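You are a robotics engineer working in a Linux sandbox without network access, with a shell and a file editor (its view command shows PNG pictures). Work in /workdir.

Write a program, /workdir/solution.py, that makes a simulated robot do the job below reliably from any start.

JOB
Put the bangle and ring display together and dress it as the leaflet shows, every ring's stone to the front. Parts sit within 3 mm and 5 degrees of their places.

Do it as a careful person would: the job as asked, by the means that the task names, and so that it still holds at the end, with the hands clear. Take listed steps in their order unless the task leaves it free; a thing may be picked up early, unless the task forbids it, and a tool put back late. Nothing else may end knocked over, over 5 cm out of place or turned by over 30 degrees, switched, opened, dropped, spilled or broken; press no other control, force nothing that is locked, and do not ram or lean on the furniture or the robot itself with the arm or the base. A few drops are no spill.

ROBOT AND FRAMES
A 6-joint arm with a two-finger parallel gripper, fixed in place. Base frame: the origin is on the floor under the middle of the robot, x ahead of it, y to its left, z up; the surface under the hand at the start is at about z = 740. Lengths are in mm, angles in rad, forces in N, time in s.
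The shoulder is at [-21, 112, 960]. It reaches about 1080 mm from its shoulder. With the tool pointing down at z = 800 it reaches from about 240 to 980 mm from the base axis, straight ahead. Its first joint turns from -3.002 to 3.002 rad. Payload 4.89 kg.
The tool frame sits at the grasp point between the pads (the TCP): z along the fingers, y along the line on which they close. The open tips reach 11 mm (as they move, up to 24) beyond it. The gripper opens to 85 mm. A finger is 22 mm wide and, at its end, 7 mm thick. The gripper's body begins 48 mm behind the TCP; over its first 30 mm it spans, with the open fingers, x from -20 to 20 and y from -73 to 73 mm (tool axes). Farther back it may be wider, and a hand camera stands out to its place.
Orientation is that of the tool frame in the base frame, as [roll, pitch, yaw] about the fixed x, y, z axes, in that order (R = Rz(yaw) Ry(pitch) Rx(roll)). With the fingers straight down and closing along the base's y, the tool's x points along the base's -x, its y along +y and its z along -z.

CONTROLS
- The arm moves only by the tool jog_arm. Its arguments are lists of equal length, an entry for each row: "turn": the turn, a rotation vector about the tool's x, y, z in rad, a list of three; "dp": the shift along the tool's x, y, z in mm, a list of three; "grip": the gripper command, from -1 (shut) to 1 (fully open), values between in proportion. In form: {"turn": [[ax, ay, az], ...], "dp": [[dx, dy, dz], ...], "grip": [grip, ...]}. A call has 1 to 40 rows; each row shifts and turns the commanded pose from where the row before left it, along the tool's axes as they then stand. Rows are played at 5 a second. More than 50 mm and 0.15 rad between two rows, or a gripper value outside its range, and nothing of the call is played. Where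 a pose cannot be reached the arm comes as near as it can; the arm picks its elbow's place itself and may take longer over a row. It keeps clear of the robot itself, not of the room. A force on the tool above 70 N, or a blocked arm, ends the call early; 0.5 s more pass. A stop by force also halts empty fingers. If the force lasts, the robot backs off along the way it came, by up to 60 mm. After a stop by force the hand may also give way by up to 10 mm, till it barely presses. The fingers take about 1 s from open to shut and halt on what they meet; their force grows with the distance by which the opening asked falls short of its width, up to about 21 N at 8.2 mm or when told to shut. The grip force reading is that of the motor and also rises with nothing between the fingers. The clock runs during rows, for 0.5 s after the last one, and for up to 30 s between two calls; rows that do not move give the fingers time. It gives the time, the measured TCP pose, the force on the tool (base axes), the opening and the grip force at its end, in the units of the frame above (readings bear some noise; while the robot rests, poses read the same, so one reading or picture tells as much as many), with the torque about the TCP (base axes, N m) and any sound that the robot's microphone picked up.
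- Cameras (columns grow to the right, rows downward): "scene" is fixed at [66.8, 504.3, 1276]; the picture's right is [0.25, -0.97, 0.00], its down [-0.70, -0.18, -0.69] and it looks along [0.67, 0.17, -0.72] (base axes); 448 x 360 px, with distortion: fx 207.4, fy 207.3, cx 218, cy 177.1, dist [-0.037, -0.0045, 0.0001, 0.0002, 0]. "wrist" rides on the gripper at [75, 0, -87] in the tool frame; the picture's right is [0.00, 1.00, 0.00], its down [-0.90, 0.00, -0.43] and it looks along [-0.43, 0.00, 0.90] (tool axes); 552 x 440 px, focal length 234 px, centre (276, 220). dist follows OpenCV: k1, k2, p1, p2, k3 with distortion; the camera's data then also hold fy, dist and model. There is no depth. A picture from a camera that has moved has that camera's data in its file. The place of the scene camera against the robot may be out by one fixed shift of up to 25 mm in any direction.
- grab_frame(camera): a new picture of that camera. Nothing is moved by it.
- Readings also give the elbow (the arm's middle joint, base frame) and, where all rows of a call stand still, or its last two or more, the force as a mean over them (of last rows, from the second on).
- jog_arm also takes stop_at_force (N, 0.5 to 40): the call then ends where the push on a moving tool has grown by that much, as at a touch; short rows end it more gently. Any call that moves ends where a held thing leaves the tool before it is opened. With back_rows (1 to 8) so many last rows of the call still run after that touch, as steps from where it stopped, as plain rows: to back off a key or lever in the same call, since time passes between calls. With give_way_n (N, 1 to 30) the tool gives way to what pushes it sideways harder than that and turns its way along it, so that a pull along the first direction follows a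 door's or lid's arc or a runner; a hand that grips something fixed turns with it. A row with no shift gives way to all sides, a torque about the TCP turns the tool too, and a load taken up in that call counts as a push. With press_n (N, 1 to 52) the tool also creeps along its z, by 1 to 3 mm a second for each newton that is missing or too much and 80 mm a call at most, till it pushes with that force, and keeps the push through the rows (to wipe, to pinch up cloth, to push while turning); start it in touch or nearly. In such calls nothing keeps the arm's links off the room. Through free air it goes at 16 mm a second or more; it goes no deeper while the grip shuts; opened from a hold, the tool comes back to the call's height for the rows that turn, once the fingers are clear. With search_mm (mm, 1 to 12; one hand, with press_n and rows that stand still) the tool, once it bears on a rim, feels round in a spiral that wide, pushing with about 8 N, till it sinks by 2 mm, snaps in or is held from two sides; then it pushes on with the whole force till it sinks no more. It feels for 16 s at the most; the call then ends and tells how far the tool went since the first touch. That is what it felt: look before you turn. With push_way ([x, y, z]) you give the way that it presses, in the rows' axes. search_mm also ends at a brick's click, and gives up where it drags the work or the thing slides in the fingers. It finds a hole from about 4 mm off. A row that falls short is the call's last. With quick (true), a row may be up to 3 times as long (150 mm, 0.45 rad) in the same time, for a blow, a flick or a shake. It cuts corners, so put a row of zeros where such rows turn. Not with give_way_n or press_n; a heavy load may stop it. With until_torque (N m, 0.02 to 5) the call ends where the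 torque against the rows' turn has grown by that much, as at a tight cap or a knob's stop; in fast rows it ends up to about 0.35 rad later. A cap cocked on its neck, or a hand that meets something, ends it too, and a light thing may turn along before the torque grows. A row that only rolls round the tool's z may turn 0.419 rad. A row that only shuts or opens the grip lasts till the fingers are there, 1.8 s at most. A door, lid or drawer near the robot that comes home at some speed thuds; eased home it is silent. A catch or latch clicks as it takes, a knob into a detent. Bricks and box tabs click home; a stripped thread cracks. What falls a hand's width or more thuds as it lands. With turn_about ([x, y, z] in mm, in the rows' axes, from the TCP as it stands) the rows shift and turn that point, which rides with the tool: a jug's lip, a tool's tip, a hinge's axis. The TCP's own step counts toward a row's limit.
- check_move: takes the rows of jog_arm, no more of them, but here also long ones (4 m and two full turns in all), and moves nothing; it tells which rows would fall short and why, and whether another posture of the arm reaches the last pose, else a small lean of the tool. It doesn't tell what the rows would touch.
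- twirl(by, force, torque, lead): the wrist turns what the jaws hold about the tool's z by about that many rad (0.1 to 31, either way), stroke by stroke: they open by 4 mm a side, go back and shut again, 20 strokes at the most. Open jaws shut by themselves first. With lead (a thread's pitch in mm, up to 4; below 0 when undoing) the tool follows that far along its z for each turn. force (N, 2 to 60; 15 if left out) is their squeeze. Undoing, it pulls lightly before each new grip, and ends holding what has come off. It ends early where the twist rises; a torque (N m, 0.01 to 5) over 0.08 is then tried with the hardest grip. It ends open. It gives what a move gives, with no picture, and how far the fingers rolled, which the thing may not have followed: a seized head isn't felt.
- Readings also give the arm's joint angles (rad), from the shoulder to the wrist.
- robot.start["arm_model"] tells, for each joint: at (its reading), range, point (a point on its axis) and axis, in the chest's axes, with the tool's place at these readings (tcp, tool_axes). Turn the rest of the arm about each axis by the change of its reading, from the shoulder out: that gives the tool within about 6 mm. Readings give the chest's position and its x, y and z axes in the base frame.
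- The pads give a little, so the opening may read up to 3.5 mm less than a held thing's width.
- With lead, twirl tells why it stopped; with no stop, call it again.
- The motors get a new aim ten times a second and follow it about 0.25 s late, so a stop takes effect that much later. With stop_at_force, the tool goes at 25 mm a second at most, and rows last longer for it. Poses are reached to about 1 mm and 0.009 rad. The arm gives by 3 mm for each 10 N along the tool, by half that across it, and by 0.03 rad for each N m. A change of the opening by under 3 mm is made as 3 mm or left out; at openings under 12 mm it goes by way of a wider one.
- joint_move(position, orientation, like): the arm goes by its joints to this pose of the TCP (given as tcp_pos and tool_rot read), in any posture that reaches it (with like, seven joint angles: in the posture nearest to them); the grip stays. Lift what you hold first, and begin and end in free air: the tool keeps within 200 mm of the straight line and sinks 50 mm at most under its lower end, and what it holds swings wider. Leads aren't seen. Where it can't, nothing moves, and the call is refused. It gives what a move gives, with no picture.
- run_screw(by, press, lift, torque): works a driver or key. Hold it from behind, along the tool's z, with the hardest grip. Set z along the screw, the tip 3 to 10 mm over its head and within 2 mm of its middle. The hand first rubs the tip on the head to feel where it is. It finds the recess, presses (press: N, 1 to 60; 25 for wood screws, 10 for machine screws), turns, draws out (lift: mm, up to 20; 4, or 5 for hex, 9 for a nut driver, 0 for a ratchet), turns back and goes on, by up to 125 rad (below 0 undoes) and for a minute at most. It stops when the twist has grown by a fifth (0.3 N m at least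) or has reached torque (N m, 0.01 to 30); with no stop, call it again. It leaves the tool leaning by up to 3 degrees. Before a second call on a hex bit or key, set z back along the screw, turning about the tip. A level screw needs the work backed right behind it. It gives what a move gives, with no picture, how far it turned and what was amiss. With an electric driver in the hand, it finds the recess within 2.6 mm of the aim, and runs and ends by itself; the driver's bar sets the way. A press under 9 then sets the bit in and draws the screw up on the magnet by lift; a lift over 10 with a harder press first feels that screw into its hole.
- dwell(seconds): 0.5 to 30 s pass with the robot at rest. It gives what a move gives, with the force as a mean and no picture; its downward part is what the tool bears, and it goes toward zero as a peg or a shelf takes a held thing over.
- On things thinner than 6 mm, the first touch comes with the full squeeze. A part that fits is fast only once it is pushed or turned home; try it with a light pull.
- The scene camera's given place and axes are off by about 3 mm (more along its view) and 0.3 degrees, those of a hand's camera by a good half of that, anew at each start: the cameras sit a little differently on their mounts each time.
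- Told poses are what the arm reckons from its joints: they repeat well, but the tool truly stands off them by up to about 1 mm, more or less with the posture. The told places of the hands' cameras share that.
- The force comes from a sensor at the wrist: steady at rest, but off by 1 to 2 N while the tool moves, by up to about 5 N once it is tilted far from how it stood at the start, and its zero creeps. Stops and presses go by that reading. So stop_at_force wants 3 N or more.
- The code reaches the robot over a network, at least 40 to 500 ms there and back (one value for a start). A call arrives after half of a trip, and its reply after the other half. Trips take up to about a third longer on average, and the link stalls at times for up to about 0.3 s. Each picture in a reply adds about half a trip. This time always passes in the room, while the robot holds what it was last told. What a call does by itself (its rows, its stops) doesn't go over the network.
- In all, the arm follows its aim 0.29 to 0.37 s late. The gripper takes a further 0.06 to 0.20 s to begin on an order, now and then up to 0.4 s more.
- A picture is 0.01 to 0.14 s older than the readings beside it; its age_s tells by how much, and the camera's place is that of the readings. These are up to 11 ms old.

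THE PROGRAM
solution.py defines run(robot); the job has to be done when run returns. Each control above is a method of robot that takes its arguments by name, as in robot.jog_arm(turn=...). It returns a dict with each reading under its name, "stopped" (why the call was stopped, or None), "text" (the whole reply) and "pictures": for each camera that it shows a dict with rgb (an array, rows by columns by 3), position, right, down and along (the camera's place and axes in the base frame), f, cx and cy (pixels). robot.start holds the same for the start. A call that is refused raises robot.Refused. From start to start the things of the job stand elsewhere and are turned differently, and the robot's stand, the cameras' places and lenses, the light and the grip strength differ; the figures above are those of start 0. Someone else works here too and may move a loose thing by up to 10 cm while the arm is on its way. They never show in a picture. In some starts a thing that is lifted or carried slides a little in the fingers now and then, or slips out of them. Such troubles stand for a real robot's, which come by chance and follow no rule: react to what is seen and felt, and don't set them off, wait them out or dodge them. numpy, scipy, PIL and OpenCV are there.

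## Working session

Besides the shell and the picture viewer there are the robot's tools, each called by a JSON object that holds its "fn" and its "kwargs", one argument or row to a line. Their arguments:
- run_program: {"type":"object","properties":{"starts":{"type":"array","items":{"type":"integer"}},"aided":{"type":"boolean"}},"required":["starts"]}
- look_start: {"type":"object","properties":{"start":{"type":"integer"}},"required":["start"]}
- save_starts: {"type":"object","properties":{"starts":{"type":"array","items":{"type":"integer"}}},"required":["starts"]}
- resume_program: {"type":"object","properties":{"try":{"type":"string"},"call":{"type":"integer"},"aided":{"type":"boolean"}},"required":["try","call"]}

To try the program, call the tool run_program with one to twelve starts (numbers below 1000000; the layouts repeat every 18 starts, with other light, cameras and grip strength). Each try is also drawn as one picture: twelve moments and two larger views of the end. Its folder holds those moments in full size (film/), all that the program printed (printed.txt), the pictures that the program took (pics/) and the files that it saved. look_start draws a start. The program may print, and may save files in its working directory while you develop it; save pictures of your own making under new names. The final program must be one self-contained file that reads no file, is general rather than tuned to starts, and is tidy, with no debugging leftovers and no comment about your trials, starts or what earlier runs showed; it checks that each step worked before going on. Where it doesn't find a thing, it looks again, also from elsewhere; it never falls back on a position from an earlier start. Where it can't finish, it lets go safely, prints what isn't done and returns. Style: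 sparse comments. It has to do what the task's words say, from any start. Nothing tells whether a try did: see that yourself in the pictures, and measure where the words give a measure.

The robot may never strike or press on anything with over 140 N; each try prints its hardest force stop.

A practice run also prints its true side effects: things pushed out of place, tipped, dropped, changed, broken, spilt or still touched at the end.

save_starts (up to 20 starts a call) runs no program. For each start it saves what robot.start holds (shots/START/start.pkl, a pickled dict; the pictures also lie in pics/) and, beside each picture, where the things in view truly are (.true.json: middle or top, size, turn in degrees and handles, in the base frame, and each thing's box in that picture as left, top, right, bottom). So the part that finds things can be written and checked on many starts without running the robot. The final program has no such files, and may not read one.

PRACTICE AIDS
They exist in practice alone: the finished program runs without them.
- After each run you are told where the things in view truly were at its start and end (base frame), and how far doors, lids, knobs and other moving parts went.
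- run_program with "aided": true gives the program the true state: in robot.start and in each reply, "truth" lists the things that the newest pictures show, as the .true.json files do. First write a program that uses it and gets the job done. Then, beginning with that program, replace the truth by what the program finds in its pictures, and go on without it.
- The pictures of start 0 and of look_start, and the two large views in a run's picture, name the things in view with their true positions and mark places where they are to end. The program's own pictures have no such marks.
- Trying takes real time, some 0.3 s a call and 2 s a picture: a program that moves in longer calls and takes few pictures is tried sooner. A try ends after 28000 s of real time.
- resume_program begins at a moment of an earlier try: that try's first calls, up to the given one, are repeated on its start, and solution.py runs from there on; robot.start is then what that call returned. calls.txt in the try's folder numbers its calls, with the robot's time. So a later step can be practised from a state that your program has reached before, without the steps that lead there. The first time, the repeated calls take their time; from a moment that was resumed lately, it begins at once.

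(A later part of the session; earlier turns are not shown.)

```bash
cd /workdir
python chk.py 047_start68 429 462 -115 047_start69 423 500 -45 047_start70 333 403 18
python tru.py <<'EOF'
display board middle [429.0, 462.0, 761.0], turned -115.0 degrees; square post middle [474.0, 441.0, 830.0], turned -25.0 degrees; bangle bar middle [475.0, 441.0, 913.0], turned 65.0 degrees; jade bangle middle [515.0, 528.0, 903.0], turned -25.0 degrees; gilt bangle middle [498.0, 491.0, 902.0], turned 155.0 degrees; carnelian bangle middle [452.0, 393.0, 903.0], turned 156.0 degrees; lapis bangle middle [434.0, 354.0, 903.0], turned 155.0 degrees; short ring cone middle [338.0, 381.0, 796.0], turned -134.0 degrees; orange enamel ring middle [430.0, 586.0, 804.0], turned -114.0 degrees; medium ring cone middle [410.0, 534.0, 804.0], turned 52.0 degrees; blue enamel ring middle [407.0, 535.0, 810.0], turned -116.0 degrees; tall ring cone middle [386.0, 483.0, 812.0], turned -7.0 degrees; purple enamel ring middle [383.0, 484.0, 817.0], turned -115.0 degrees; medium ring cone middle [362.0, 432.0, 804.0], turned -106.0 degrees; green enamel ring middle [359.0, 433.0, 810.0], turned -115.0 degrees; short ring cone middle [433.0, 584.0, 796.0], turned 150.0 degrees
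display board middle [423.0, 500.0, 761.0], turned -45.0 degrees; square post middle [458.0, 535.0, 830.0], turned 135.0 degrees; bangle bar middle [458.0, 535.0, 913.0], turned -45.0 degrees; jade bangle middle [390.0, 603.0, 903.0], turned 45.0 degrees; gilt bangle middle [419.0, 574.0, 902.0], turned -135.0 degrees; carnelian bangle middle [496.0, 498.0, 903.0], turned -135.0 degrees; lapis bangle middle [527.0, 467.0, 903.0], turned -135.0 degrees; short ring cone middle [469.0, 387.0, 796.0], turned 48.0 degrees; orange enamel ring middle [307.0, 542.0, 804.0], turned -43.0 degrees; medium ring cone middle [349.0, 504.0, 804.0], turned 103.0 degrees; blue enamel ring middle [347.0, 502.0, 810.0], turned -46.0 degrees; tall ring cone middle [390.0, 465.0, 812.0], turned 36.0 degrees; purple enamel ring middle [387.0, 462.0, 816.0], turned -45.0 degrees; medium ring cone middle [429.0, 426.0, 804.0], turned -143.0 degrees; green enamel ring middle [427.0, 423.0, 810.0], turned -44.0 degrees; short ring cone middle [309.0, 544.0, 796.0], turned 93.0 degrees
display board middle [333.0, 403.0, 761.0], turned 18.0 degrees; square post middle [317.0, 450.0, 830.0], turned 108.0 degrees; bangle bar middle [317.0, 451.0, 913.0], turned -162.0 degrees; jade bangle middle [225.0, 421.0, 903.0], turned 108.0 degrees; gilt bangle middle [265.0, 434.0, 902.0], turned 108.0 degrees; carnelian bangle middle [369.0, 468.0, 902.0], turned -72.0 degrees; lapis bangle middle [409.0, 481.0, 903.0], turned 108.0 degrees; short ring cone middle [454.0, 392.0, 796.0], turned -63.0 degrees; orange enamel ring middle [242.0, 318.0, 804.0], turned 18.0 degrees; medium ring cone middle [400.0, 375.0, 804.0], turned -109.0 degrees; blue enamel ring middle [295.0, 337.0, 810.0], turned 19.0 degrees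; tall ring cone middle [347.0, 358.0, 812.0], turned -132.0 degrees; purple enamel ring middle [348.0, 354.0, 816.0], turned 20.0 degrees; medium ring cone middle [294.0, 340.0, 804.0], turned 159.0 degrees; green enamel ring middle [402.0, 372.0, 810.0], turned 19.0 degrees; short ring cone middle [241.0, 322.0, 796.0], turned 164.0 degrees
EOF
echo; grep -c "held thing left" runs/04[3-7]_*/printed.txt | grep -v ':0'; cat runs/04[3-7]_*/printed.txt | grep -c "held thing left"
grep -v "held thing left\|built and dressed" runs/04[3-7]_*/printed.txt
for d in runs/04[3-7]_*; do cmp -s $d/solution.py solution.py || echo differs $d; done
echo; grep -n "^import\|^from\|open(\|pickle\|truth\|imwrite\|\.save(\|np\.load\|print(" solution.py; echo; grep -n "#" solution.py | head -60; grep -n -i "start [0-9]\|trial\|earlier run\|layout\|debug\|todo" solution.py
```

```text
post 0.3/0; bar 0.7/0; jade 1.0/0; gilt 1.6/0; carnelian 1.3/1; lapis 1.3/0; short 0.3; orange 0.9/1; medium 1.3; blue 1.4/-1; tall 0.9; purple 1.0/0; medium 0.5; green 0.7/0; short 0.3
post 0.5/0; bar 0.5/0; jade 1.1/0; gilt 1.4/0; carnelian 1.1/0; lapis 0.6/0; short 0.8; orange 0.5/2; medium 1.7; blue 0.9/-1; tall 1.4; purple 1.8/0; medium 0.6; green 1.3/1; short 1.5
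post 0.8/0; bar 0.7/0; jade 0.7/0; gilt 1.3/0; carnelian 0.9/0; lapis 1.1/0; short 0.4; orange 1.2/0; medium 1.1; blue 1.0/1; tall 1.1; purple 1.5/2; medium 0.6; green 1.1/1; short 0.8

runs/044_start59/printed.txt:1
runs/045_start61/printed.txt:3
runs/045_start64/printed.txt:1
runs/046_start66/printed.txt:4
runs/046_start67/printed.txt:1
runs/047_start69/printed.txt:7
runs/047_start70/printed.txt:1
18
runs/043_start54/printed.txt:short cone: the short cone does not go in
runs/043_start55/printed.txt:red bangle: the red bangle is not where it was
runs/045_start61/printed.txt:bar: the bar is not seen on the stand
runs/045_start61/printed.txt:gilt bangle: there is no free way for the arm
runs/045_start61/printed.txt:green bangle: the arm was stopped: a pose is out of reach
runs/045_start63/printed.txt:gilt bangle: the fingers missed the gilt bangle
runs/046_start65/printed.txt:post: the post is not where it was
runs/047_start68/printed.txt:short cone: the short cone is not where it was
runs/047_start69/printed.txt:bar: the bar is not where it was
runs/047_start70/printed.txt:green bangle: the green bangle is not where it was

2:import copy
3:import itertools
4:import re
5:from contextlib import contextmanager, suppress
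6:from functools import lru_cache
8:import cv2
9:import numpy as np
10:from scipy.spatial.transform import Rotation
2404:                print(f'{part}: {why}')
2466:                print(f'{part}: {why}')
2484:        print('Not done:', ', '.join(str(part) for part in self.kit if part not in self.done))
2491:        print('The display is built and dressed.')
2493:        print(f'Stopping: {why}.')

20:# ---------------------------------------------------------------- geometry
176:# ---------------------------------------------------------------- the hand
223:# ---------------------------------------------------------------- the kit
224:# Board axes: x along the row of pins, y towards the socket, so the front is -y.
234:# What the leaflet shows, in its order: places along the bar, and the pins from the left.
351:# ---------------------------------------------------------------- the arm
506:# ---------------------------------------------------------------- room and routes
660:# ---------------------------------------------------------------- pictures
662:# Hue and its half range in the plane of (log R/G, log B/G), and the strengths where a colour begins and is sure.
794:# ---------------------------------------------------------------- fitting shapes to pictures
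882:        # Glints hide the colour, so any crisp edge that runs the right way counts.
985:# ---------------------------------------------------------------- finding things
1192:# ---------------------------------------------------------------- grasps and plans
1228:            # Rolled for more reach; the post turns square to the pads as they shut.
1249:            # For more reach, the pads may take just the upper edge of the foot.
1258:            # With the hand leaning away from the stone, the pads clear it however they are skewed.
1264:        # In a tight spot any hold will do, even one across the stone.
1387:        # A part turns aside from what it grazes, so only its core has to pass; a ring is kept from falling off the board.
1410:        # Each sector of directions is searched by itself, so that a narrow way out is not lost to an easy, poor one.
1428:            # Tall things may stand beyond the kit's ground, so the hand stays high there.
1448:# ---------------------------------------------------------------- looking
1450:# How freely a fit may move a part that sits on the stand, in the board's axes.
1546:    # The board, and the stand that grows on it.
1619:        # Under an uneven load the bar leans a little.
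1625:        # A shift this large is no error of the view: the stand has been nudged.
1657:    # The parts.
1860:        # Only a view from the side tells a cone's size.
1874:# ---------------------------------------------------------------- handling
1876:# How freely a part that slides may turn between the pads, about the tool's axes.
1921:        # One view tells depth badly, so a part counts as slid or tilted only if it then fits clearly better.
1984:        # The pads centre the part between them and square it to their faces.
2002:        # Flat faces can cling to the pads, so these parts get all the opening there is room for.
2160:        # One view is about as exact as the model, so the two are averaged unless they clearly differ.
2222:# ---------------------------------------------------------------- the job
2227:# The measured miss, in mm and degrees, up to which a part is left as it is.
2322:        # A light press wedges the ring, so that its stone does not tip it.
2338:            # One view tells depth badly.
2428:            # A bangle that has to be hooked on at the other end goes first, while that end is free.
2469:        # The bangles and rings can only be in place if what bears them is, too.
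1105:    solids, trials, patches = shape('leaflet'), [], []
1120:                trials += [flat(*middle[:2], heading(along)) for middle in (a - 211 * along, b + 211 * along)]
1126:    fits = [refine(solids, T, views, radii=(12, 9, 6, 4, 2)) for T in sorted(trials, key=overlap)[-3:]]
1402:        def rate(trial):
1403:            gap, ends = self.stroke(part, *trial)
1405:                return gap - 500, trial, None
1407:            square = 4 * abs(unit(way) @ ends[0][:3, 1]) - np.linalg.norm(trial[2:4]) / 20 - abs(trial[4]) / 3
1408:            return 2 * min(gap, 5) + square + self.comfort(ends[0]) + worth(way), trial, ends
1412:            found, trials = [], random.uniform((yaw, 0, -75, -75, -14), (yaw + 45, 360, 75, 75, 14), (150, 5))
1414:                found = sorted(found + [rate(trial) for trial in trials], key=lambda find: -find[0])[:6]
1415:                trials = [trial + random.normal(0, spread, 5) * (1, 1, 0.6, 0.6, 0.3) for _, trial, _ in found * 6]
```

View /workdir/v/chk.png

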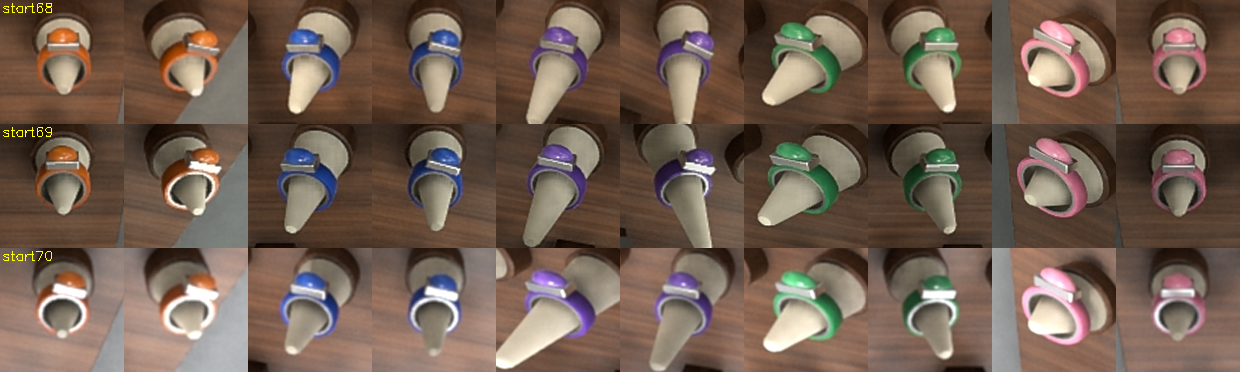

